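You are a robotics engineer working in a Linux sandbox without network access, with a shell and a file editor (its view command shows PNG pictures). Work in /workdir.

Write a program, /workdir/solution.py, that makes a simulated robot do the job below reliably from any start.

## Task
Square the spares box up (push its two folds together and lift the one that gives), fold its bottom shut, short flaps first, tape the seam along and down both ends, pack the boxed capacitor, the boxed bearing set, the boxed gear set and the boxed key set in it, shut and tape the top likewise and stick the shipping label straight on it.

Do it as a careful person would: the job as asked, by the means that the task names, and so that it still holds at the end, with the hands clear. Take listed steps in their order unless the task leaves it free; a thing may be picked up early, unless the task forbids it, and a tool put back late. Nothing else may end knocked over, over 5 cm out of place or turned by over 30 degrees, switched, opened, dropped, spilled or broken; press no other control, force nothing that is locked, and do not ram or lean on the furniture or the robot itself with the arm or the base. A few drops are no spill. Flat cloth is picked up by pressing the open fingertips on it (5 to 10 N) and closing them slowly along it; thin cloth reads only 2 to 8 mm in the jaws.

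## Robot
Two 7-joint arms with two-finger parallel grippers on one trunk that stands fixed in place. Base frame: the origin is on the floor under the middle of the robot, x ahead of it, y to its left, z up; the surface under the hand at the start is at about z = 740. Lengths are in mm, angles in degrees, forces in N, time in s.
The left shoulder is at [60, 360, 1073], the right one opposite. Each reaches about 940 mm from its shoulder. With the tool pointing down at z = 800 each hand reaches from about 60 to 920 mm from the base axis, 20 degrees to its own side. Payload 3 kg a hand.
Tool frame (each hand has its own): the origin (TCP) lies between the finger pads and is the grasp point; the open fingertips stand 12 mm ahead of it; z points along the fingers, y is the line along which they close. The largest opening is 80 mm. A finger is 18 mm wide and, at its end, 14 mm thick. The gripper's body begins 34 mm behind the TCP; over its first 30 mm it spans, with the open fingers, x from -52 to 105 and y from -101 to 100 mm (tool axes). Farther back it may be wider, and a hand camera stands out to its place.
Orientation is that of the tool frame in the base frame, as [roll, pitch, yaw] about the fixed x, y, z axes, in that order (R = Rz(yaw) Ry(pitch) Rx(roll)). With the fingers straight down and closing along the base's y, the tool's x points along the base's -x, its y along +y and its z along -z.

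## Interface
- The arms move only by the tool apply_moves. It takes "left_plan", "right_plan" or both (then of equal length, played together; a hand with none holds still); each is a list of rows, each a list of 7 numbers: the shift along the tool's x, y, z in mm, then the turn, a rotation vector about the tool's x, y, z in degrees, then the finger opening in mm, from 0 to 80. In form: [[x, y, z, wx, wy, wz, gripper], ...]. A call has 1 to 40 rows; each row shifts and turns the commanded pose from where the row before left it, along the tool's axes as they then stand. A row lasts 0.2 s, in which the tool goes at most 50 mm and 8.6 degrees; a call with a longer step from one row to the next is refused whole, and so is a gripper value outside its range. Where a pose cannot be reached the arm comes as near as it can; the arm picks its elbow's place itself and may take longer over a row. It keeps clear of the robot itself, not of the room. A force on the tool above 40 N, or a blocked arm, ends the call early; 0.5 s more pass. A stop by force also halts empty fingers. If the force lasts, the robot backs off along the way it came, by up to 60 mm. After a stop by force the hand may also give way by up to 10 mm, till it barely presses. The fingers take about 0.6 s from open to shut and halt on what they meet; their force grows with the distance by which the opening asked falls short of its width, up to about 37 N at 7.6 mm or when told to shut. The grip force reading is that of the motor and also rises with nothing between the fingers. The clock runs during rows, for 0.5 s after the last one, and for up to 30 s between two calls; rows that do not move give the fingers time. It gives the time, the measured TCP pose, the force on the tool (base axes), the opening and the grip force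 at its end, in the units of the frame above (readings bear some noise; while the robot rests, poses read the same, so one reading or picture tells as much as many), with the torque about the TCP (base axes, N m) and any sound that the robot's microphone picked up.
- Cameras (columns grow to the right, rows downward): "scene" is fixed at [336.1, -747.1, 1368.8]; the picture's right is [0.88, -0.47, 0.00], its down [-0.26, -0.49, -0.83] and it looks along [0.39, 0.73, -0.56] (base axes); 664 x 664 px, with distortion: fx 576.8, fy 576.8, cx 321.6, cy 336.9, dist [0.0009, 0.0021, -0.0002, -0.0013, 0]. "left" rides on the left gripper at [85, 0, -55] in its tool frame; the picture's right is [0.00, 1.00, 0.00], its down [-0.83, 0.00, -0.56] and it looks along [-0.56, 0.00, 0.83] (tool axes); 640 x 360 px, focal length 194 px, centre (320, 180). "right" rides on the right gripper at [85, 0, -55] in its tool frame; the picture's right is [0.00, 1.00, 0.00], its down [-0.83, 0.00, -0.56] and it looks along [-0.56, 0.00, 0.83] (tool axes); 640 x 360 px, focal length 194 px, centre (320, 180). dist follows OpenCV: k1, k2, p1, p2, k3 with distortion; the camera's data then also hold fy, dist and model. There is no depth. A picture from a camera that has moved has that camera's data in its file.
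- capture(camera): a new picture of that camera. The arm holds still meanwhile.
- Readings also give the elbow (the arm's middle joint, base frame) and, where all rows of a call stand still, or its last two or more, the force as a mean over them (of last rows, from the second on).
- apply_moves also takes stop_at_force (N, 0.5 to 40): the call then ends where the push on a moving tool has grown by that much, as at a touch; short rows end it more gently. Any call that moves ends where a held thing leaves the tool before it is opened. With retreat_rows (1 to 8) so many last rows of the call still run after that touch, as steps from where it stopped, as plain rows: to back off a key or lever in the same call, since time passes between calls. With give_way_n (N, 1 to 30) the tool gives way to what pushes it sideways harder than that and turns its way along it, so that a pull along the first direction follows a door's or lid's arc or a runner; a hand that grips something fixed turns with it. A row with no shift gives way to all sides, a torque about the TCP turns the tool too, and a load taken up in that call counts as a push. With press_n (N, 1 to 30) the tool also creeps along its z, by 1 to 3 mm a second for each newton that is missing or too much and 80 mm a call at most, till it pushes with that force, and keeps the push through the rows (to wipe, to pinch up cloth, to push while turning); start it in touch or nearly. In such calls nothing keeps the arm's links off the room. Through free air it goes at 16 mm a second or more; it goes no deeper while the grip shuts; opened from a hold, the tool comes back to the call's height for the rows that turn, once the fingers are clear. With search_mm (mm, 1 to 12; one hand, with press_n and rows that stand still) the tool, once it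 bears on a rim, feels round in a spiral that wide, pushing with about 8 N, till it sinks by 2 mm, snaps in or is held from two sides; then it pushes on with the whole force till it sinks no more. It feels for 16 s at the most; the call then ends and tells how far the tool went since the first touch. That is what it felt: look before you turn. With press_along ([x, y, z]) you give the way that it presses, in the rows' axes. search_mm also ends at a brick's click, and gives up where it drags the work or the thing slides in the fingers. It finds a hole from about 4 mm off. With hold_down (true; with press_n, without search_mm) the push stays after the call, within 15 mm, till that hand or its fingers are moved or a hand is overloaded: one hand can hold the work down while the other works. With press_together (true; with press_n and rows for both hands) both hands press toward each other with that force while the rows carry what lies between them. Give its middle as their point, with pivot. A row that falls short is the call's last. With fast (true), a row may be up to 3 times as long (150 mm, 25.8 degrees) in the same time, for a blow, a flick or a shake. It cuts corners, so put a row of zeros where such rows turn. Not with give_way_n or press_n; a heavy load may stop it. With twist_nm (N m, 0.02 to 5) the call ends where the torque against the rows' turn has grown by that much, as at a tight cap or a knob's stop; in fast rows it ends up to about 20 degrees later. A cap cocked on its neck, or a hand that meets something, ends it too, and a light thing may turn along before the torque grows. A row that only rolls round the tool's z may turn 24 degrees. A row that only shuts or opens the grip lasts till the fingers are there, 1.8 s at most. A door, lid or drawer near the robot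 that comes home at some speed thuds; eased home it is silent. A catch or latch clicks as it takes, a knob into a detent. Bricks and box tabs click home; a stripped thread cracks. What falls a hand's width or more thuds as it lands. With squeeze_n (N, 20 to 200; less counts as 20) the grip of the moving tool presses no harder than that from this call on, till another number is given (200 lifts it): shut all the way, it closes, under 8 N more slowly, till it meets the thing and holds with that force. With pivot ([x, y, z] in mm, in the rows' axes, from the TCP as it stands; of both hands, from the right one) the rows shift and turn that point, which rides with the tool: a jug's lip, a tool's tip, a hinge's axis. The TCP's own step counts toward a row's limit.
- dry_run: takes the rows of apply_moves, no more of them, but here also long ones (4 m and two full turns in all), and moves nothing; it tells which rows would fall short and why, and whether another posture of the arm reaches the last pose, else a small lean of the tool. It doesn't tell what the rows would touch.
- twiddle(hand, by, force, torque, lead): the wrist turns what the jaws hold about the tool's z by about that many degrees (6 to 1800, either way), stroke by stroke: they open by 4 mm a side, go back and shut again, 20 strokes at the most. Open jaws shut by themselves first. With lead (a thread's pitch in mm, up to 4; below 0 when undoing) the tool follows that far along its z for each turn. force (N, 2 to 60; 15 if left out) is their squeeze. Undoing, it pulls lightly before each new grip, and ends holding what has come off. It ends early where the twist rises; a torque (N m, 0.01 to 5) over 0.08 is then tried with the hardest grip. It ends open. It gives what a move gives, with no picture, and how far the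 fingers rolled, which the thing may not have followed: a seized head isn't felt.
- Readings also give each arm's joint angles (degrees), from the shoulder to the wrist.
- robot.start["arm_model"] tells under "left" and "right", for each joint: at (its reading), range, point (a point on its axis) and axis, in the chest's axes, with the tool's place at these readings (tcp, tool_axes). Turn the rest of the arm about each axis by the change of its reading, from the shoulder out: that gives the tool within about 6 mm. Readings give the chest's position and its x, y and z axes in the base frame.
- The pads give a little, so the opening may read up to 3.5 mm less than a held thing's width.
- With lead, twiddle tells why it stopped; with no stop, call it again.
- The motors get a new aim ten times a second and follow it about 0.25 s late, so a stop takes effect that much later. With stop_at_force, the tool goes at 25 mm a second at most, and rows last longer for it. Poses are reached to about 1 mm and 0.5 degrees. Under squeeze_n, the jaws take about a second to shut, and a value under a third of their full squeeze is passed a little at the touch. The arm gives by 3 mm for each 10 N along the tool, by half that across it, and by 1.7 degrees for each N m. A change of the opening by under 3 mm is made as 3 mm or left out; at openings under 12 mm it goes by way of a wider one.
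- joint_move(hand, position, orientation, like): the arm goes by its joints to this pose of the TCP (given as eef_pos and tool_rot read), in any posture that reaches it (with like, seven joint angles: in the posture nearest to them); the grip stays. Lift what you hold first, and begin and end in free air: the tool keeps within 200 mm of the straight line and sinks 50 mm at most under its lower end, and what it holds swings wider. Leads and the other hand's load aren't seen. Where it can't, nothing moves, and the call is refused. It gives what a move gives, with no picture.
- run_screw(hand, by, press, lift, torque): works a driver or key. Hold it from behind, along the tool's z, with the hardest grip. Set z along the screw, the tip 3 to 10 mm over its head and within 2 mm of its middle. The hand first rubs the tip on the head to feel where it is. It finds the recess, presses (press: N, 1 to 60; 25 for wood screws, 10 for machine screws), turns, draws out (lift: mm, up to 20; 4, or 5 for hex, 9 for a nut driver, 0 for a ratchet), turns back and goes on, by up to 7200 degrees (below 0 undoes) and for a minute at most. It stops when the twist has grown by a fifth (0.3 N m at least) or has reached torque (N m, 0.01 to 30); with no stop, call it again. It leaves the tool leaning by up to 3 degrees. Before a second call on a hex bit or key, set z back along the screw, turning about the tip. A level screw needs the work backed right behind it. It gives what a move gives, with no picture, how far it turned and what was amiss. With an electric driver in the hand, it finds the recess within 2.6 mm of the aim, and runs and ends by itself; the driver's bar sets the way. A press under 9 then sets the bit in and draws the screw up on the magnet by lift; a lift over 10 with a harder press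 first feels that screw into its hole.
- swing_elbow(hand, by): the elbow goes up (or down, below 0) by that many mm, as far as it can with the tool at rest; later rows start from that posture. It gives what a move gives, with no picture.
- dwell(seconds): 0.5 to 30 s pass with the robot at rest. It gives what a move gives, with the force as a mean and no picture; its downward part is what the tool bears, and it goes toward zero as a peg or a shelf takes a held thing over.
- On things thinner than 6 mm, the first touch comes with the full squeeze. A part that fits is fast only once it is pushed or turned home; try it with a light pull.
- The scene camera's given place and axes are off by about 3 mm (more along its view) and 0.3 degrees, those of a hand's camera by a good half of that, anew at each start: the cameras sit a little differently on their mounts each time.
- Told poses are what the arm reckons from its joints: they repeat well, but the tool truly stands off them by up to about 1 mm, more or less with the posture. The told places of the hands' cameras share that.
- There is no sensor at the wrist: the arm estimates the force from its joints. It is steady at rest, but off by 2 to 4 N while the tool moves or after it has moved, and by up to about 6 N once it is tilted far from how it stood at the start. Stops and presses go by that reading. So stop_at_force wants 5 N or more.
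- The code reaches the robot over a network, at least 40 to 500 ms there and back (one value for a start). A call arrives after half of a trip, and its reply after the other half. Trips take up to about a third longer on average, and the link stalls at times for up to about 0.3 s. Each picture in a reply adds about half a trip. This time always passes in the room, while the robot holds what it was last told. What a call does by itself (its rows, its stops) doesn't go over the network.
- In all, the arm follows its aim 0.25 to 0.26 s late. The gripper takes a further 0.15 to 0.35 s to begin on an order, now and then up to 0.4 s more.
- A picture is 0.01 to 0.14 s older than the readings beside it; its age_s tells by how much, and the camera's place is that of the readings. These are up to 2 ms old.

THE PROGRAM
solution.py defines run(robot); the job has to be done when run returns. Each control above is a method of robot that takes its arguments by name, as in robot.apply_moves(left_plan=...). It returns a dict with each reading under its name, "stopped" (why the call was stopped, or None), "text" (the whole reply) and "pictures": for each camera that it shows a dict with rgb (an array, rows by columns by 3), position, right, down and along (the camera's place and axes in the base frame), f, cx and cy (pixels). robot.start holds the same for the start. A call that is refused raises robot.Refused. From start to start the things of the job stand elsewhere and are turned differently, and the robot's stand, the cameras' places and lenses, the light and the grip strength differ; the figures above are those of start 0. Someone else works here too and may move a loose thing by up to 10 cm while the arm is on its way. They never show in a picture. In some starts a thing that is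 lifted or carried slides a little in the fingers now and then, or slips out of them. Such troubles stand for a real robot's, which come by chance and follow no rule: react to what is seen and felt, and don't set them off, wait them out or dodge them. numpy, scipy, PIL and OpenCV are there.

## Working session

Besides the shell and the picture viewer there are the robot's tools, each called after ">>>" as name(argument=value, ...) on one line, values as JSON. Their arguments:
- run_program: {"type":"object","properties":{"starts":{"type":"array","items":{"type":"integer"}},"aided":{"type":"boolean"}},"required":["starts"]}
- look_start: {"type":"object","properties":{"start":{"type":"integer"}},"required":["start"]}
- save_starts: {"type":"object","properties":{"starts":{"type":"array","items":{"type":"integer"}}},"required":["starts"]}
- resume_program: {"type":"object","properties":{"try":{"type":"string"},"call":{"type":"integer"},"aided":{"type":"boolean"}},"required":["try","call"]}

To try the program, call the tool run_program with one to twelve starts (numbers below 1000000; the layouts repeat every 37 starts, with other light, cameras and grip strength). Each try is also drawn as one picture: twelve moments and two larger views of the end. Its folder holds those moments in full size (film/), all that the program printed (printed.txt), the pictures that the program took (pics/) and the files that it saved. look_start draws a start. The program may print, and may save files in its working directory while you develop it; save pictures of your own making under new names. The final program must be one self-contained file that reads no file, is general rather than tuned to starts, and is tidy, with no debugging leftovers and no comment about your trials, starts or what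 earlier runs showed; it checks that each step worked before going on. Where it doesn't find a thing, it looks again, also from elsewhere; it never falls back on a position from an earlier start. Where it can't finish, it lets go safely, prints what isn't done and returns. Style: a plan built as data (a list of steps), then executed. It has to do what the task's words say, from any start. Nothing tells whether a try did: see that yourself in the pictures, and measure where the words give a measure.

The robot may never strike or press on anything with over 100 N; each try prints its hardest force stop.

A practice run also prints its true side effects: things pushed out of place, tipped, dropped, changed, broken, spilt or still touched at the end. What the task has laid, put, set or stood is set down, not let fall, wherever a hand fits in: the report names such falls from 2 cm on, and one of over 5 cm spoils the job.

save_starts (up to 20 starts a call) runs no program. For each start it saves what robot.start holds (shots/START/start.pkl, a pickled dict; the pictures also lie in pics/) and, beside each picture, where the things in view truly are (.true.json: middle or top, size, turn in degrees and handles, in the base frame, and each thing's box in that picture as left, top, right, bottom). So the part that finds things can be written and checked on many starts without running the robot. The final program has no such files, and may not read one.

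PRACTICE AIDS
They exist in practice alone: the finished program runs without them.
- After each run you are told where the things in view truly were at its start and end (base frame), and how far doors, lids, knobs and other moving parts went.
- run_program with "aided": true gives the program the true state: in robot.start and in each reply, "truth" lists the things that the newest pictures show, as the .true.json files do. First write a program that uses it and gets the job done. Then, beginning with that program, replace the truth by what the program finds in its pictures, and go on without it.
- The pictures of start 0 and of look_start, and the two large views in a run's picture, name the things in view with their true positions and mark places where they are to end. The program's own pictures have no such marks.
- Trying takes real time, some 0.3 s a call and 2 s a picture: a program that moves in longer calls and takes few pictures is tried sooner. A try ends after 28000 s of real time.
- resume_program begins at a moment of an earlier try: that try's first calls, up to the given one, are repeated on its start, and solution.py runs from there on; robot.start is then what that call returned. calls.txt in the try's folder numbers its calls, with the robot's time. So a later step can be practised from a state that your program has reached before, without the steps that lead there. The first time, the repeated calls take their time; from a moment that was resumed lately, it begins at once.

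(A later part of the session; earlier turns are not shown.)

View /workdir/runs/080_start50/film.png

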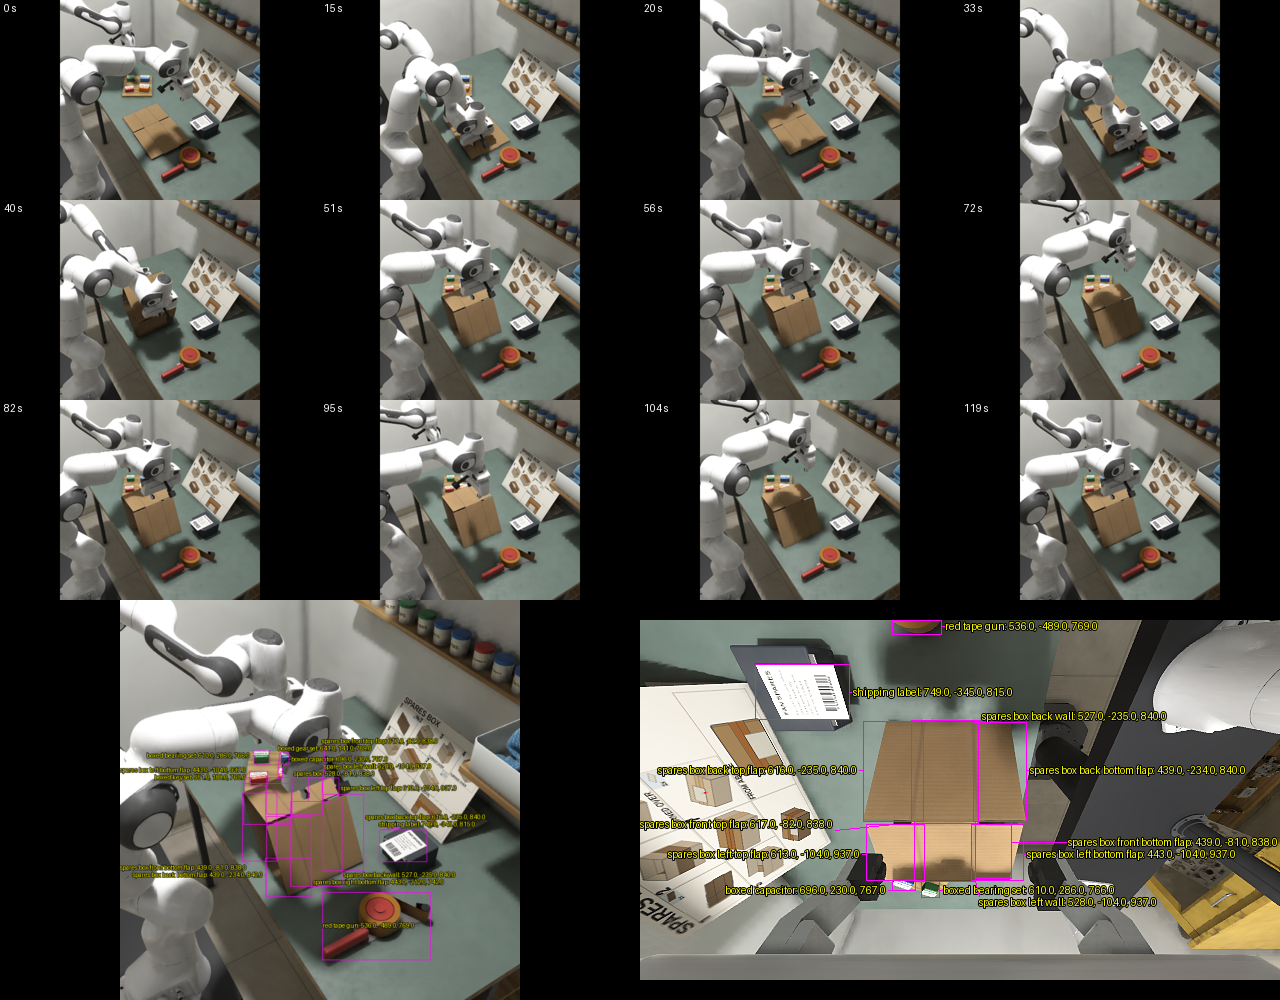

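```bash
cd /workdir && wc -l src/*.py && cat src/60_box.py
```

```text
  205 src/10_head.py
  119 src/20_shapes.py
  227 src/30_vision.py
  270 src/40_arms.py
  306 src/50_scene.py
  244 src/60_box.py
   68 src/70_flaps.py
  300 src/75_tape.py
  132 src/80_pack.py
   92 src/85_label.py
   84 src/90_plan.py
 2047 total
# ---------------------------------------------------------------------------- squaring the box up

def drag_flat_box(arms, box, goal):
    """Press the flat box with both hands, slide it to a place and turn it there."""
    line = Frame(box.x, box.y, -90 - (goal.yaw - box.yaw) / 2)
    there = Frame(goal.x, goal.y, line.yaw)

    def press(frame, hand, height):
        outward, lean = -SIDE[hand] * frame.u, 12 * ramp(span(hand, line.at(up=50), -Z), 690, 740)
        return tips_at(frame.at(0, -45, height) + 100 * outward, leaning(outward, lean), outward, 40)

    arms.travel_both(lambda hand: press(line, hand, 90))
    arms.both(lambda hand: [press(line, hand, 20)], step=25)
    arms.both(lambda hand: [press(line, hand, 6)], step=4, rest=1)
    path = [there.moved(by=angle) for angle in steps(0, goal.yaw - box.yaw, 6)]
    arms.both(lambda hand: [press(frame, hand, 6) for frame in path], step=14)
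    arms.both(lambda hand: [press(path[-1], hand, 30)], step=15)


def place_flat_box(bench):
    """Bring the flat box to lie across the table, bottom flaps toward the robot, with room at its folds."""
    for _ in range(7):
        box = bench.see_flat_box()
        goal = bench.flat_spot(box)
        if abs(box.yaw + 90) < 6 and box.distance(goal) < 22:
            return
        drag_flat_box(bench.arms, box, goal)
        bench.places[FLAT.name] = goal
    raise Trouble("the flat box does not follow the hands")


def fold_pushers(box, corner, roll, push):
    """Waypoints of two shut hands that hold the box by its outer folds at a corner angle.

    At roll 0 the box rests on its short wall, at 1 the folds are level, at 2 it rests on its long wall.
    """
    long, short = 2 * HALF_LONG, 2 * HALF_WIDE
    level = np.degrees(np.arctan2(long * sin(corner), short + long * cos(corner)))
    tilt = np.interp(roll, [0, 1, 2], [0, level, corner])
    foot = box.at(HALF_LONG - HALF_WIDE, 0, CARD + 1 + 2 * min(roll, 2 - roll))
    folds = {"left": foot + long * (Z * sin(corner - tilt) - box.u * cos(corner - tilt)),
             "right": foot + short * (Z * sin(tilt) + box.u * cos(tilt))}
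    inward = unit(folds["right"] - folds["left"]) * (push - 1.4 * CARD * min(1.41, 1 / cos(corner / 2)) * sin(corner / 2))
    leans = {"left": np.clip((corner - 60) * 0.5, 0, 36), "right": np.clip((corner - 90) * 0.3, 0, 10)}
    waypoints = {}
    for hand in HANDS:
        outward = -SIDE[hand] * box.u
        camera, _, fingers = tool(leaning(outward, leans[hand]), outward).T
        waypoints[hand] = tips_at(folds[hand] + SIDE[hand] * inward + 3 * fingers + 9 * camera, fingers, camera, 0)
    return waypoints


def open_box(bench):
    """Push the folds together, lift the one that gives and bend the creases past square."""
    arms = bench.arms
    place_flat_box(bench)
    box = bench.box

    def follow(states, **options):
        arms.both(lambda hand: [fold_pushers(box, *state)[hand] for state in states], **options)

    apart = fold_pushers(box, 0, 0, -11)
    arms.travel_both(lambda hand: shifted(apart[hand], 90 * Z, 0))
    arms.both(lambda hand: [shifted(apart[hand], 18 * Z)], step=25)
    if arms.both(lambda hand: [apart[hand]], step=4, stop_at_force=12):
        raise Trouble("a hand met something beside the flat box")
    follow([(0, 0, 7)], step=3, rest=2)
    follow([(corner, 0, 8) for corner in range(2, 17, 2)], step=6, rest=2)
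    follow([(corner, ramp(corner, 16, 46), 8 - 5 * ramp(corner, 16, 50)) for corner in range(18, 131, 4)], step=12)
    arms.wait(6)
    follow([(corner, 2 - ramp(corner, 40, 90), 3) for corner in range(126, 39, -4)], step=15)
    arms.both(lambda hand: [shifted(arms.aim[hand], -SIDE[hand] * 40 * box.u)], step=10)
    bench.box = box.moved(-25)


def is_open(bench):
    return bench.see_box(corner=(30, 55)).corner > 30


def pinch(box, hand, mid, opening=None, lift=0.0, corner=90.0, along=85.0, lean=0.0, spread=0.0):
    """The waypoint at which a hand holds a long flap of the standing box near its upper corner."""
    side, slant = SIDE[hand], HALF_WIDE + CARD / 2
    hinge = box.at(side * (slant * cos(corner) - along), side * slant * sin(corner), mid + LONG_HINGE)
    bend = turn(box.u, -side * spread)
    axes = bend @ tool(leaning(-side * box.u, lean), -side * box.u)
    return hinge + bend @ Z * (FLAP - 6 + lift), axes, opening


def check_pinch(arms, hands):
    for hand in hands:
        if not 1.2 < arms.width(hand) < 6:
            raise Trouble(f"the {hand} hand does not hold its flap")


def stand_box(bench):
    """Take the lying box by its upper long flap and stand it on its top flaps."""
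    arms, box, corner = bench.arms, bench.box, bench.form.corner
    goal, lying, standing = bench.spot(lengthwise=False), LYING.mid(bench.form), BOTTOM_UP.mid(bench.form)

    def hold(share, lift=0.0, opening=None):
        frame = box.toward(goal, share)
        position, axes, _ = pinch(frame, "left", 0, lift=lift, corner=corner, along=92)
        tip = turn(frame.u, 90 * (1 - share))
        height = np.interp(share, [0, 0.2, 0.8, 1], [lying, 165, 165, standing + 8])
        return frame.at(up=height) + tip @ (position - frame.at()), turn(frame.u, -14 * (1 - share)) @ tip @ axes, opening

    path = [hold(share) for share in steps(0.1, 1, 0.1)]
    arms.park("right")
    arms.travel({"left": shifted(hold(0, 45), 70 * Z, 45)}, ahead=lambda _: [hold(0, 45), hold(0), *path])
    arms.go("left", hold(0, 45), step=25)
    if arms.go("left", hold(0), step=5, stop_at_force=10):
        raise Trouble("the hand met the flap instead of taking it")
    arms.grip(["left"], 0)
    check_pinch(arms, ["left"])
    arms.go("left", *path, step=20, spin=5, rest=2)
    check_pinch(arms, ["left"])
    arms.go("left", shifted(hold(1), -8 * Z), step=3, rest=1)
    arms.grip(["left"], 40)
    bench.box = goal


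def is_standing(bench):
    bench.see_box(stance=BOTTOM_UP, corner=(55, 75))
    return bench.stance == BOTTOM_UP


def take_flaps(bench, ahead, **stance):
    """Pinch both long flaps of the standing box; ahead gives for each hand where it will take its flap."""
    arms, spread = bench.arms, {"left": -bench.form.left, "right": -bench.form.right}

    def hold(hand, opening=None, lift=0.0):
        return pinch(bench.box, hand, bench.mid, opening, lift, bench.form.corner, spread=max(0, spread[hand]), **stance)

    arms.travel_both(lambda hand: hold(hand, 50, 45), ahead=lambda hand: [hold(hand), *ahead(hand)])
    if arms.both(lambda hand: [hold(hand)], step=5, stop_at_force=10):
        raise Trouble("a hand met a flap instead of taking it")
    arms.grip(HANDS, 0)
    check_pinch(arms, HANDS)
    bench.weakness = 1 - ramp(arms.reply["right_gripper_force"], 22, 28)


def release_flaps(arms):
    arms.grip(HANDS, 44)
    arms.both(lambda hand: [backed(arms.aim[hand], 45)], step=25)


def square_box(bench):
    """Bend the standing box past square by its long flaps, so that it stays square."""
    arms, stance = bench.arms, {"along": 92, "lean": 15}
    start, goal, corner = bench.box, bench.spot(lengthwise=False), bench.form.corner
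    farthest = 132 if corner < 90 else 75

    def hold(box, corner, hand):
        return pinch(box, hand, bench.mid, corner=corner, **stance)

    take_flaps(bench, lambda hand: [hold(goal, farthest, hand)], **stance)
    arms.both(lambda hand: [hold(start.toward(goal, share), corner + (farthest - corner) * share, hand)
                            for share in steps(0, 1, 0.08)], step=10, rest=10)
    arms.both(lambda hand: [hold(goal, angle, hand) for angle in steps(farthest, 90, 6)], step=10, rest=2)
    release_flaps(arms)
    bench.box = goal


def is_square(bench):
    return abs(bench.see_box(corner=(70, 90)).corner - 90) < 3


def slide_box(bench, goal, spreads=()):
    """Take the standing box by its long flaps, set these upright, slide the box to a place and spread them there."""
    arms = bench.arms
    bench.box = start = bench.box.facing(-45)
    take_flaps(bench, lambda hand: [pinch(start, hand, bench.mid)] + [pinch(goal, hand, bench.mid, spread=angle)
                                                                      for angle in (0, *spreads)])
    arms.both(lambda hand: [pinch(start, hand, bench.mid, corner=bench.form.corner)], step=7, spin=5)
    arms.both(lambda hand: [pinch(start.toward(goal, share), hand, bench.mid) for share in steps(0, 1, 0.06)],
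              step=15, rest=1)
    bench.box = bench.station = goal
    for first, last in zip((0, *spreads), spreads):
        arms.both(lambda hand: [pinch(goal, hand, bench.mid, spread=angle) for angle in steps(first, last, 5)],
                  step=7, rest=12 if last > first else 1)
    release_flaps(arms)


def turn_box(bench, lengthwise):
    slide_box(bench, bench.spot(lengthwise))


def is_turned(bench, lengthwise):
    bench.see_box(right=(0, -20), left=(0, -20))
    goal = bench.spot(lengthwise)
    return abs(wrap(bench.box.yaw - goal.yaw, 180)) < 6 and bench.box.distance(goal) < 18


def shove_box(bench, goal):
    """Slide the folded box to a place, unless it is about there, with open hands astride two opposite corners."""
    arms, start = bench.arms, bench.box.facing(0)
    if start.distance(goal) < 35 and abs(start.yaw - goal.yaw) < 12:
        return False

    def fork(box, hand, gap, up=-27):
        side = SIDE[hand]
        outward = side * unit(box.v - box.u)
        corner = box.at(-side * (HALF_LONG + CARD), side * (HALF_WIDE + CARD), bench.mid + LONG_HINGE + up)
        return tips_at(corner + (gap - 31) * outward, leaning(side * box.v, 20), outward, 80)

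    path = [start.toward(goal, share) for share in steps(0, 1, 0.1)]
    arms.travel_both(lambda hand: fork(start, hand, 16, 45), ahead=lambda hand: [fork(box, hand, 0) for box in path])
    if arms.both(lambda hand: [fork(start, hand, 16)], step=5, stop_at_force=10):
        raise Trouble("a hand met the box instead of going astride it")
    arms.both(lambda hand: [fork(box, hand, 2) for box in path], step=8, spin=4, rest=1)
    arms.both(lambda hand: [fork(goal, hand, 12), fork(goal, hand, 12, 60)], step=15)
    bench.box = goal
    bench.see_box()
    return True


def turn_over(bench):
    """Clamp the box between both hands, by its long walls, and roll it end over end."""
    arms, box = bench.arms, bench.box.facing(0)
    grip_height, height = 97.0, bench.mid + LID + 1

    def clamp(hand, angle, gap, lift):
        inward, camera, lean = -SIDE[hand] * box.v, turn(box.v, angle) @ -Z, 11 * cos(angle)
        up = (HALF_LONG + CARD) * sin(angle) + max(grip_height * cos(angle), (grip_height - height) * cos(angle))
        tips = box.at(up=up + lift) - inward * (HALF_WIDE + CARD + 7 * abs(sin(lean)) + gap)
        return tips_at(tips, inward * cos(lean) + camera * sin(lean), camera, 80)

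    def roll(hand):
        return [clamp(hand, angle, -4, 12) for angle in range(0, 181, 6)]

    arms.travel_both(lambda hand: clamp(hand, 0, 45, 120), ahead=roll)
    if arms.both(lambda hand: [clamp(hand, 0, 20, 30), clamp(hand, 0, 10, 0)], step=25):
        raise Trouble("a hand met something beside the box")
    arms.both(lambda hand: [clamp(hand, 0, -4, 0)], step=4, rest=2)
    arms.both(roll, step=15)
    arms.both(lambda hand: [clamp(hand, 180, -4, -2)], step=3, rest=2)
    arms.both(lambda hand: [clamp(hand, 180, 20, 0), clamp(hand, 180, 60, 200)], step=25)


def is_upright(bench):
    bench.see_box(stance=UPRIGHT)
    return bench.stance == UPRIGHT
```

```bash
cd /workdir && cat src/10_head.py src/20_shapes.py && ls runs | tail -15
```

```text
"""Set up a folding box, pack four boxed parts in it, tape it shut and label it.

The job is the list PLAN at the end of this file. Every step looks before it acts, checks its
result and is tried again if the check fails. Lengths are in mm, angles in degrees.
"""
from contextlib import suppress
from dataclasses import astuple, dataclass, replace
from functools import partial
from itertools import product

import cv2
import numpy as np
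from scipy.ndimage import map_coordinates
from scipy.optimize import least_squares
from scipy.spatial.transform import Rotation

X, Y, Z = np.eye(3)
HANDS = ("left", "right")
SIDE = {"left": 1, "right": -1}
TABLE = 740.0
TIP = 12.0                      # the fingertips stand this far ahead of the TCP
CLEAR = 320.0                   # at this height above the table a hand passes over everything
NEAR, FAR = 230.0, 690.0        # a wrist works with ease between these distances from its shoulder
SHOULDER = {hand: np.array([60.0, 360.0 * SIDE[hand], 1073.0]) for hand in HANDS}
PARK = {"left": np.array([470.0, 340.0, 1100.0]), "right": np.array([470.0, -440.0, 1100.0])}
LOOKOUTS = ((470, -50), (600, -130), (600, 100), (400, 0))
SHELF = np.array([(505, -900, 335), (800, -250, 520)])      # room kept for the low shelf, from the table's front edge

# The hand as balls: their middles in the tool frame, and their radii.
HAND = np.array([(0, -42, 0, 12), (0, 42, 0, 12), (0, -82, -54, 22), (0, 82, -54, 22), (0, -82, -88, 22), (0, 82, -88, 22),
                 (88, 0, -62, 19), (-37, 0, -60, 18), (0, 0, -140, 46), (0, 0, -200, 50)])
FOREARM = 55.0
CAMERA_ELEVATION = 33.0         # seen from the TCP, the hand's camera stands this far above the tool's x

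# The box: half sizes to the inner faces, and heights above the middle of its walls.
HALF_LONG, HALF_WIDE, CARD = 110.0, 75.0, 3.5
LONG_HINGE, SHORT_HINGE, FLAP = 50.5, 47.0, 77.0
LID = 52.5                      # outer face of shut flaps
REACH_OF_FLAPS = LONG_HINGE + FLAP
HALF_FLAT = HALF_LONG + HALF_WIDE

# The tape gun, lying on its side: along it from its middle, and to its left.
GUN_GRIP, GUN_ROLLER, GUN_HUB = (-30.0, -18.0), (142.0, -52.0), (36.0, 9.0)
GUN_MID, ROLLER = 30.0, 12.5
HANDLE_WIDTH, HANDLE_HEIGHT = 22.0, 34.0

LABEL_LONG, LABEL_WIDE, LABEL_HEIGHT = 114.0, 76.0, 75.0
LABEL_ACROSS = -32.0            # the label goes on the front flap, as the leaflet shows
BOARD_SIZE = (200.0, 220.0, 12.0)
PACKING_YAW = -30.0

# Colours as log(red / green) and log(blue / green), with the grey of the hand at zero.
COLOUR = {
    "grey": (0.0, 0.0), "table": (-0.13, -0.02), "card": (0.17, -0.27), "tape": (0.42, -0.78),
    "red": (0.9, -0.1), "blue": (-0.42, 0.45), "green": (-0.54, -0.42), "orange": (0.62, -0.74),
    "slate": (-0.08, 0.14),
}


@dataclass(frozen=True)
class Part:
    """A boxed part, and the quarter of the box's floor that it goes to."""
    name: str
    colour: str
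    size: tuple
    along: int
    across: int


PARTS = (
    Part("capacitor", "blue", (62, 42, 30), 1, 1),
    Part("bearing set", "green", (52, 40, 28), 1, -1),
    Part("gear set", "orange", (66, 48, 34), -1, 1),
    Part("key set", "red", (58, 36, 26), -1, -1),
)


class Trouble(Exception):
    """A step did not go as it should."""


class Refusal(Trouble):
    """The robot would not make a move."""


class Loss(Trouble):
    """The jaws have lost touch with what was between them."""


# ---------------------------------------------------------------------------- geometry

def sin(degrees):
    return np.sin(np.radians(degrees))


def cos(degrees):
    return np.cos(np.radians(degrees))


def unit(vector):
    return vector / np.linalg.norm(vector, axis=-1, keepdims=True)


def wrap(degrees, period=360.0):
    return (degrees + period / 2) % period - period / 2


def ramp(value, low, high):
    return np.clip((value - low) / (high - low), 0.0, 1.0)


def best(findings):
    """Of some tuples that end in a quality, the one with the highest."""
    return max(findings, key=lambda finding: finding[-1])


def turn(axis, degrees):
    return Rotation.from_rotvec(unit(axis) * degrees, degrees=True).as_matrix()


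def steps(start, end, size):
    """Even values from start to end, at most size apart."""
    return np.linspace(start, end, int(abs(end - start) / size) + 2)


def tool(fingers, camera):
    """Tool axes with the fingers along one direction and the camera toward the other."""
    z = unit(fingers)
    x = unit(camera - z * (camera @ z))
    return np.column_stack([x, np.cross(z, x), z])


def leaning(toward, degrees):
    """Direction of the fingers of an upright hand whose wrist leans toward one side."""
    return -Z * cos(degrees) - toward * sin(degrees)


def tips_at(point, fingers, camera, opening=None):
    """The waypoint that puts the fingertips at a point."""
    axes = tool(fingers, camera)
    return point - TIP * axes[:, 2], axes, opening


def shifted(waypoint, by=0.0, opening=None):
    return waypoint[0] + by, waypoint[1], opening


def backed(waypoint, by, opening=None):
    """A waypoint, drawn back along the fingers."""
    return shifted(waypoint, -by * waypoint[1][:, 2], opening)


def raised(waypoint, height):
    """A waypoint, lifted to a height above the table if it is lower."""
    return shifted(waypoint, Z * max(0.0, TABLE + height - waypoint[0][2]), waypoint[2])


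def parked(hand):
    return PARK[hand], tool(-Z, SIDE[hand] * Y), None


@dataclass(frozen=True)
class Frame:
    """A place on the table with a heading; u points along it and v to its left."""
    x: float
    y: float
    yaw: float

    @property
    def u(self):
        return np.array([cos(self.yaw), sin(self.yaw), 0.0])

    @property
    def v(self):
        return np.cross(Z, self.u)

    def at(self, along=0.0, across=0.0, up=0.0):
        return np.array([self.x, self.y, TABLE + up]) + self.u * along + self.v * across

    def place(self, points):
        return self.at() + np.asarray(points, float) @ np.array([self.u, self.v, Z])

    def local(self, points):
        return (points - self.at()) @ np.array([self.u, self.v, Z]).T

    def moved(self, along=0.0, across=0.0, by=0.0):
        x, y, _ = self.at(along, across)
        return Frame(x, y, self.yaw + by)

    def facing(self, yaw, period=180.0):
        """The same place, with the equivalent heading that is nearest to yaw."""
        return replace(self, yaw=yaw + wrap(self.yaw - yaw, period))

    def toward(self, other, share):
        a, b = np.array(astuple(self)), np.array(astuple(other.facing(self.yaw, 360)))
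        return Frame(*(a + (b - a) * share))

    def holds(self, points, length, width):
        """Whether points lie over an oblong about this place."""
        return bool(np.all(np.abs(self.local(points)[..., :2]) < (length / 2, width / 2)))

    def distance(self, other):
        return np.hypot(self.x - other.x, self.y - other.y)


# ---------------------------------------------------------------------------- shapes
# A shape is a list of convex polygons in a Frame's axes, with heights above the table.

def rectangle(length, width, height, along=0.0, across=0.0):
    corners = np.array([(-1, -1), (1, -1), (1, 1), (-1, 1)]) * (length / 2, width / 2)
    return np.column_stack([corners + (along, across), np.full(4, height)])


def border(length, width, along=0.0, across=0.0):
    """Points all round an oblong on the table."""
    corners = rectangle(length, width, 0, along, across)
    return np.linspace(corners, np.roll(corners, 1, axis=0), 12).reshape(-1, 3)


def disc(centre, radius, height):
    angles = np.arange(0, 360, 20)
    return np.column_stack([centre[0] + radius * cos(angles), centre[1] + radius * sin(angles),
                            np.full(len(angles), height)])


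def prism(foot, height):
    top = foot + Z * height
    return [foot, top] + [np.array([foot[i - 1], foot[i], top[i], top[i - 1]]) for i in range(len(foot))]


def cuboid(length, width, low, high, along=0.0, across=0.0):
    return prism(rectangle(length, width, low, along, across), high - low)


@dataclass(frozen=True)
class Form:
    """The angle between the box's walls, and how far its upper flaps are folded in.

    right is the long flap at -v, and left that at +v.
    """
    corner: float = 90.0
    short: float = 0.0
    right: float = 0.0
    left: float = 0.0


def tube(form, lower):
    """The box about its own middle, with z along its folds and its lower flaps at an angle."""
    long = X * (2 * HALF_LONG + CARD)
    short = (X * cos(form.corner) + Y * sin(form.corner)) * (2 * HALF_WIDE + CARD)
    folds = [(a * long + b * short) / 2 for a, b in ((-1, -1), (1, -1), (1, 1), (-1, 1))]
    shape = []
    for i, upper in enumerate((form.short, form.right, form.short, form.left)):
        along = unit(folds[i] - folds[i - 1])
        inward, hinge = np.cross(Z, along), LONG_HINGE if i % 2 else SHORT_HINGE
        a, b = (fold - inward * CARD / 2 for fold in (folds[i - 1] - along, folds[i] + along))
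        shape.append(np.array([a - Z * hinge, b - Z * hinge, b + Z * hinge, a + Z * hinge]))
        a, b = a + along * CARD, b - along * CARD
        for end, angle in ((Z, upper), (-Z, lower)):
            flap = (end * cos(angle) + inward * sin(angle)) * (FLAP - 1)
            shape.append(np.array([a, b, b + flap, a + flap]) + end * hinge)
    return shape


@dataclass(frozen=True)
class Stance:
    """How the opened box rests: its roll about u, and the angle of the flaps that are not watched."""
    roll: float
    lower: float

    def mid(self, form):
        """Height of the middle of its walls."""
        if self.roll:
            return (HALF_WIDE + CARD / 2) * sin(form.corner) + CARD / 2
        return LID if self.lower else REACH_OF_FLAPS - 1.5

    def shape(self, form):
        return [polygon @ turn(X, self.roll).T + Z * self.mid(form) for polygon in tube(form, self.lower)]


class Screened(list):
    """A shape whose last polygon is of another colour, and hides the rest from those who face it."""

    def hides_from(self, eye):
        a, b, c = self[-1][:3]
        return np.cross(b - a, c - b) @ (eye - a) > 0


@dataclass(frozen=True)
class Tumble:
    """How the tape gun lies after a fall: rolled about its handle, pitched, and lifted by what it lies on."""
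    roll: float
    pitch: float
    lift: float

    @property
    def axes(self):
        return turn(Y, self.pitch) @ turn(X, self.roll)

    def place(self, points):
        """Where points of the gun come to lie, about the place under the middle of its roll."""
        turned, body = (np.subtract(some, (*GUN_HUB, GUN_MID)) @ self.axes.T for some in (points, GUN_CORNERS))
        return turned + Z * (abs(self.lift) - body[:, 2].min())

    @property
    def shape(self):
        corners = self.place(np.vstack([GUN_CORNERS, GUN_PLATE]))
        return Screened(np.split(corners, np.cumsum([len(polygon) for polygon in GUN_BODY])))


LYING, BOTTOM_UP, UPRIGHT = Stance(90, 0), Stance(0, 0), Stance(0, 90)
FLAT_BOX = cuboid(370, 2 * REACH_OF_FLAPS, 1, 9)
BOARD = cuboid(*BOARD_SIZE[:2], 0, BOARD_SIZE[2])
LABEL = [rectangle(LABEL_LONG, LABEL_WIDE, LABEL_HEIGHT)]
FEEDER_BODY = cuboid(145, 120, 0, LABEL_HEIGHT, 15)
GUN_HANDLE = cuboid(129, 20, 16, 44, -88, -17.5)
GUN_RED = GUN_HANDLE + [disc(GUN_HUB, 36.3, 54.5)]
GUN_ROLL = prism(disc(GUN_HUB, 54, 6), 48)
GUN_PLATE = np.array([(-42, 20, 2), (68, 23, 2), (146, -40, 2), (140, -52, 2), (-42, -30, 2)])
GUN_BODY = GUN_HANDLE + GUN_ROLL
GUN_CORNERS = np.vstack(GUN_BODY)
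ON_ITS_SIDE = Tumble(0, 0, 6)


077_start56
078_start56
079_start56
080_start101
080_start108
080_start110
080_start41
080_start46
080_start50
080_start55
080_start58
080_start60
080_start63
080_start74
080_start93
```

```bash
cd /workdir && cat src/40_arms.py
```

```text
# ---------------------------------------------------------------------------- moving
# A waypoint is (TCP position, tool axes, finger opening or None to keep it).

def angle_between(axes, other):
    return np.degrees(Rotation.from_matrix(axes.T @ other).magnitude())


def pieces(start, goal, step, spin):
    """Into how many pieces the way between two waypoints falls, at most step mm and spin degrees each."""
    return int(max(np.linalg.norm(goal[0] - start[0]) / step, angle_between(start[1], goal[1]) / spin) - 1e-6) + 1


def span(hand, position, fingers):
    """How far the wrist is from the shoulder, for a place of the TCP and a direction of the fingers."""
    offset = position - SHOULDER[hand]
    ahead = offset @ fingers
    return np.hypot(np.linalg.norm(offset - ahead * fingers) - 88, ahead - 207)


def reachable(hand, waypoint):
    """A waypoint, shifted toward the shoulder or away from it into easy reach."""
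    position, axes, opening = waypoint
    outward = unit((position - 207 * axes[:, 2] - SHOULDER[hand]) * (1, 1, 0))
    for _ in range(3):
        length = span(hand, position, axes[:, 2])
        position = position + outward * (np.clip(length, NEAR, FAR) - length)
    return position, axes, opening


class ArmModel:
    """Kinematics of one arm, to choose postures that leave room in every joint."""

    EASY, LEEWAY = np.array([10, 10, 5, 120, 0, 65, -45]), np.array([80, 60, 60, 80, 120, 100, 200])
    USUAL = [(10, 10, 5, 120, 0, 65, roll) for roll in (20, -70, -160, 100)]
    UNUSUAL = [(10 - out, 30, out, 120, wrist, 30, roll)
               for out, wrist, roll in product((-40, 0, 40), (-120, 0, 120), (-150, -40, 70))]

    def __init__(self, start, hand):
        model, chest = start["arm_model"][hand], np.array(start["chest position"])
        self.zero, (self.low, self.high) = np.array(model["at"]), np.array(model["range"]).T
        self.points, self.axes = model["point"] + chest, unit(np.array(model["axis"]))
        self.tcp, self.tool = model["tcp"] + chest, np.array(model["tool_axes"]).T

    def forward(self, joints):
        """Tool position and axes, their Jacobian, and the places of the joints."""
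        turns = Rotation.from_rotvec(self.axes * (joints - self.zero)[:, None], degrees=True).as_matrix()
        rotation, shift, points, axes = np.eye(3), np.zeros(3), [], []
        for point, axis, own in zip(self.points, self.axes, turns):
            points.append(rotation @ point + shift)
            axes.append(rotation @ axis)
            shift, rotation = shift + rotation @ (point - own @ point), rotation @ own
        tcp = rotation @ self.tcp + shift
        return tcp, rotation @ self.tool, np.hstack([np.cross(axes, tcp - points) / 300, axes]).T, points

    def solve(self, waypoint, joints, easing=20):
        """Joint angles for a waypoint near the given ones, and by how much they miss it.

        For some rounds, the joints also ease away from their ends.
        """
        for count in range(easing + 10):
            tcp, axes, jacobian, _ = self.forward(joints)
            miss = np.r_[(waypoint[0] - tcp) / 300, Rotation.from_matrix(waypoint[1] @ axes.T).as_rotvec()]
            inverse = jacobian.T @ np.linalg.inv(jacobian @ jacobian.T + 1e-4 * np.eye(6))
            relief = -0.1 * ((2 * joints - self.low - self.high) / (self.high - self.low)) ** 7 * (count < easing)
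            change = inverse @ miss + relief - inverse @ jacobian @ relief
            size = np.abs(change).max()
            joints = np.clip(joints + np.degrees(change) * min(1, 0.3 / (size + 1e-9)), self.low, self.high)
            if size < 2e-3:
                break
        return joints, 300 * np.linalg.norm(miss)

    def follow(self, joints, path):
        """Go through a path with the least motion of the joints, as the robot does.

        Returns the last joint angles, and how much the arm had to strain and how awkward it was on average.
        """
        places = list(path[:1])
        for start, goal in zip(path, path[1:]):
            twist = Rotation.from_matrix(start[1].T @ goal[1]).as_rotvec()
            places += [(start[0] + (goal[0] - start[0]) * share, start[1] @ Rotation.from_rotvec(twist * share).as_matrix())
                       for share in np.linspace(0, 1, pieces(start, goal, 45, 8) + 1)[1:]]
        strain, awkwardness = 0.0, 0.0
        for place in places:
            before, (joints, miss) = joints, self.solve(place, joints, 1)
            room = min((joints - self.low).min(), (self.high - joints).min(), joints[3] - 30)
            _, _, jacobian, points = self.forward(joints)
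            from_trunk = np.linalg.norm(np.linspace(*points[3:5], 5)[:, :2], axis=1).min()
            excesses = (10 * (miss - 1), (12 - room) / 2, (np.abs(joints - before).max() - 20) / 4, (190 - from_trunk) / 5,
                        50 * (0.15 - np.linalg.svd(jacobian, compute_uv=False)[-1]))
            strain = max(strain, np.maximum(excesses, 0).sum())
            awkwardness += np.sum(((joints - self.EASY) / self.LEEWAY) ** 2) / len(places)
            if strain > 500:
                break
        return joints, strain, awkwardness

    def effort(self, joints, way, work):
        """How hard it is to go along a way from some joint angles, and then through the waypoints of the work."""
        joints, strain, _ = self.follow(joints, way)
        return strain if strain > 500 else strain + sum(self.follow(joints, work)[1:])

    def posture(self, way, work, enough=3.0):
        """The joint angles with which to begin a way, so that it and the work take least effort; and that effort."""
        found = []
        for seeds in (self.USUAL, self.UNUSUAL):
            for seed in seeds:
                joints, miss = self.solve(way[0], np.array(seed, float))
                if all(np.abs(joints - other).max() > 15 for other, _ in found):
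                    found.append((joints, self.effort(joints, way, work) if miss < 2 else 1000 + miss))
            if any(effort < enough for _, effort in found):
                break
        return min(found, key=lambda option: option[1])


class Arms:
    """Both arms: their readings, their cameras and moves through waypoints."""

    def __init__(self, robot):
        self.robot, self.reply = robot, robot.start
        self.models = {hand: ArmModel(robot.start, hand) for hand in HANDS}
        self.grey = {hand: hand_grey(robot.start["pictures"][hand]) for hand in HANDS}
        self.aim = {hand: (*self.pose(hand), 80.0) for hand in HANDS}
        self.headroom, self.rear = CLEAR, np.inf

    def pose(self, hand):
        axes = Rotation.from_euler("xyz", self.reply[f"{hand}_tool_rot"], degrees=True).as_matrix()
        return np.array(self.reply[f"{hand}_eef_pos"], float), axes

    def force(self, hand):
        return np.array(self.reply[f"{hand}_ft_force"], float)

    def width(self, hand):
        return self.reply[f"{hand}_width"]

    def joints(self, hand):
        return np.array(self.reply[f"{hand}_joint angles"], float)

    def heard(self, sound):
        return sound in str(self.reply.get("heard"))

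    def look(self, hand):
        return View(self.robot.capture(camera=hand)["pictures"][hand], self.grey[hand], self.width(hand))

    def wait(self, seconds):
        self.reply = self.robot.dwell(seconds=seconds)

    def rows(self, paths, step, spin):
        """Rows that take the hands through paths of equal length, and the last waypoints."""
        now, rows = {hand: self.aim[hand] for hand in paths}, {hand: [] for hand in paths}
        for goals in zip(*paths.values()):
            count = max(pieces(now[hand], goal, step, spin) for hand, goal in zip(paths, goals))
            for hand, goal in zip(paths, goals):
                position, axes, opening = now[hand]
                opening = opening if goal[2] is None else float(goal[2])
                twist = Rotation.from_matrix(axes.T @ goal[1]).as_rotvec(degrees=True) / count
                for _ in range(count):
                    rows[hand].append([*(axes.T @ (goal[0] - position) / count).tolist(), *twist.tolist(), opening])
                    axes = axes @ Rotation.from_rotvec(twist, degrees=True).as_matrix()
                now[hand] = (goal[0], goal[1], opening)
        return rows, now

    def move(self, paths, step=45, spin=8, rest=0, **options):
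        """Follow paths with at most step mm and spin degrees a row, then rest for some rows.

        With stop_at_force it tells whether something was touched; any other stop is trouble.
        """
        rows, ends = self.rows(paths, step, spin)
        for hand in rows:
            rows[hand] += [[0.0] * 6 + [ends[hand][2]]] * rest
        for first in range(0, len(rows[hand]), 40):
            plans = {f"{hand}_plan": rows[hand][first:first + 40] for hand in rows}
            try:
                self.reply = self.robot.apply_moves(**plans, **options)
                stop, refusal = self.reply["stopped"], "out of reach" if "out of reach" in self.reply["text"] else None
            except self.robot.Refused as error:
                stop, refusal = None, error
            if stop or refusal:
                self.aim.update({hand: (*self.pose(hand), rows[hand][first][6]) for hand in paths})
                if stop and "force" in stop and "stop_at_force" in options:
                    return True
                kind = Refusal if not stop else Loss if "left the tool" in stop else Trouble
                raise kind(f"the {' and the '.join(paths)} hand stopped ({stop or refusal})")
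        self.aim.update(ends)
        return False

    def go(self, hand, *waypoints, **options):
        return self.move({hand: waypoints}, **options)

    def both(self, path, **options):
        """Move each hand through the waypoints that a function gives for it."""
        return self.move({hand: path(hand) for hand in HANDS}, **options)

    def grip(self, hands, opening, **options):
        self.move({hand: [shifted(self.aim[hand], opening=opening)] for hand in hands}, rest=2, **options)

    def within(self, hand, waypoint):
        """A waypoint, shifted into easy reach. High up on the right it also leaves the hand room to turn before the shelf."""
        waypoint = reachable(hand, waypoint)
        x, y, z = waypoint[0]
        return shifted(waypoint, X * min(self.rear - 135 - x, 0) if y < -100 and z > TABLE + 305 else 0, waypoint[2])

    def over(self, hand, waypoint):
        return self.within(hand, raised(waypoint, self.headroom))

    def is_low(self, hand):
        return self.aim[hand][0][2] < TABLE + self.headroom - 3

    def rise(self, hands):
        paths = {hand: [self.over(hand, self.aim[hand])] for hand in hands if self.is_low(hand)}
        if paths:
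            self.move(paths)

    def swing(self, hand, waypoint, like):
        position, axes, _ = waypoint
        try:
            self.reply = self.robot.joint_move(
                hand=hand, position=position.tolist(), like=like.tolist(),
                orientation=Rotation.from_matrix(axes).as_euler("xyz", degrees=True).tolist())
        except self.robot.Refused as refusal:
            raise Refusal(f"the {hand} arm cannot swing round ({refusal})") from None
        arrived = not self.reply["stopped"]
        self.aim[hand] = (*((position, axes) if arrived else self.pose(hand)), self.aim[hand][2])
        if not arrived:
            raise Trouble(f"the {hand} arm stopped ({self.reply['stopped']})")

    def cross(self, goals):
        self.move({hand: [self.over(hand, self.aim[hand]), self.over(hand, goal), goal] for hand, goal in goals.items()})
        self.aim.update({hand: (self.pose(hand)[0], *self.aim[hand][1:]) for hand in goals})

    def travel(self, goals, ahead=lambda hand: []):
        """Take hands up, over everything on the table and down to their goals.

        An arm swings into another posture on the way if that suits the goal and the waypoints ahead of it better.
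        Where the robot refuses the way, the hands go one by one by way of their parking places.
        """
        def plan(hand, via):
            return via, *self.models[hand].posture([via, self.over(hand, goals[hand]), goals[hand]], [goals[hand], *ahead(hand)])

        try:
            for hand, goal in goals.items():
                aim, about = self.aim[hand], angle_between(self.aim[hand][1], goal[1]) > 120
                direct = np.inf if about else self.models[hand].effort(
                    self.joints(hand), [aim, self.over(hand, aim), self.over(hand, goal), goal], [goal, *ahead(hand)])
                if direct > 2:
                    via, joints, effort = plan(hand, self.over(hand, shifted(goal, SIDE[hand] * 70 * Y)))
                    if effort + 1 < direct:
                        self.rise(goals)
                        self.swing(hand, via, joints)
            self.cross(goals)
        except Refusal:
            for hand in goals:
                with suppress(Refusal):
                    self.go(hand, self.over(hand, self.aim[hand]), self.over(hand, (PARK[hand], *self.aim[hand][1:])))
            for hand, goal in goals.items():
                with suppress(Refusal):
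                    self.swing(hand, *plan(hand, self.over(hand, (PARK[hand], *goal[1:])))[:2])
                self.cross({hand: goal})

    def travel_both(self, goal, **ahead):
        self.travel({hand: goal(hand) for hand in HANDS}, **ahead)

    def park(self, *hands):
        self.travel({hand: parked(hand) for hand in hands})

    def peer(self, goals, **ahead):
        """Pictures from some hands at their goals, or from as near to these as they come."""
        with suppress(Refusal):
            self.travel({hand: self.within(hand, goal) for hand, goal in goals.items()}, **ahead)
        return [self.look(hand) for hand in goals]
```

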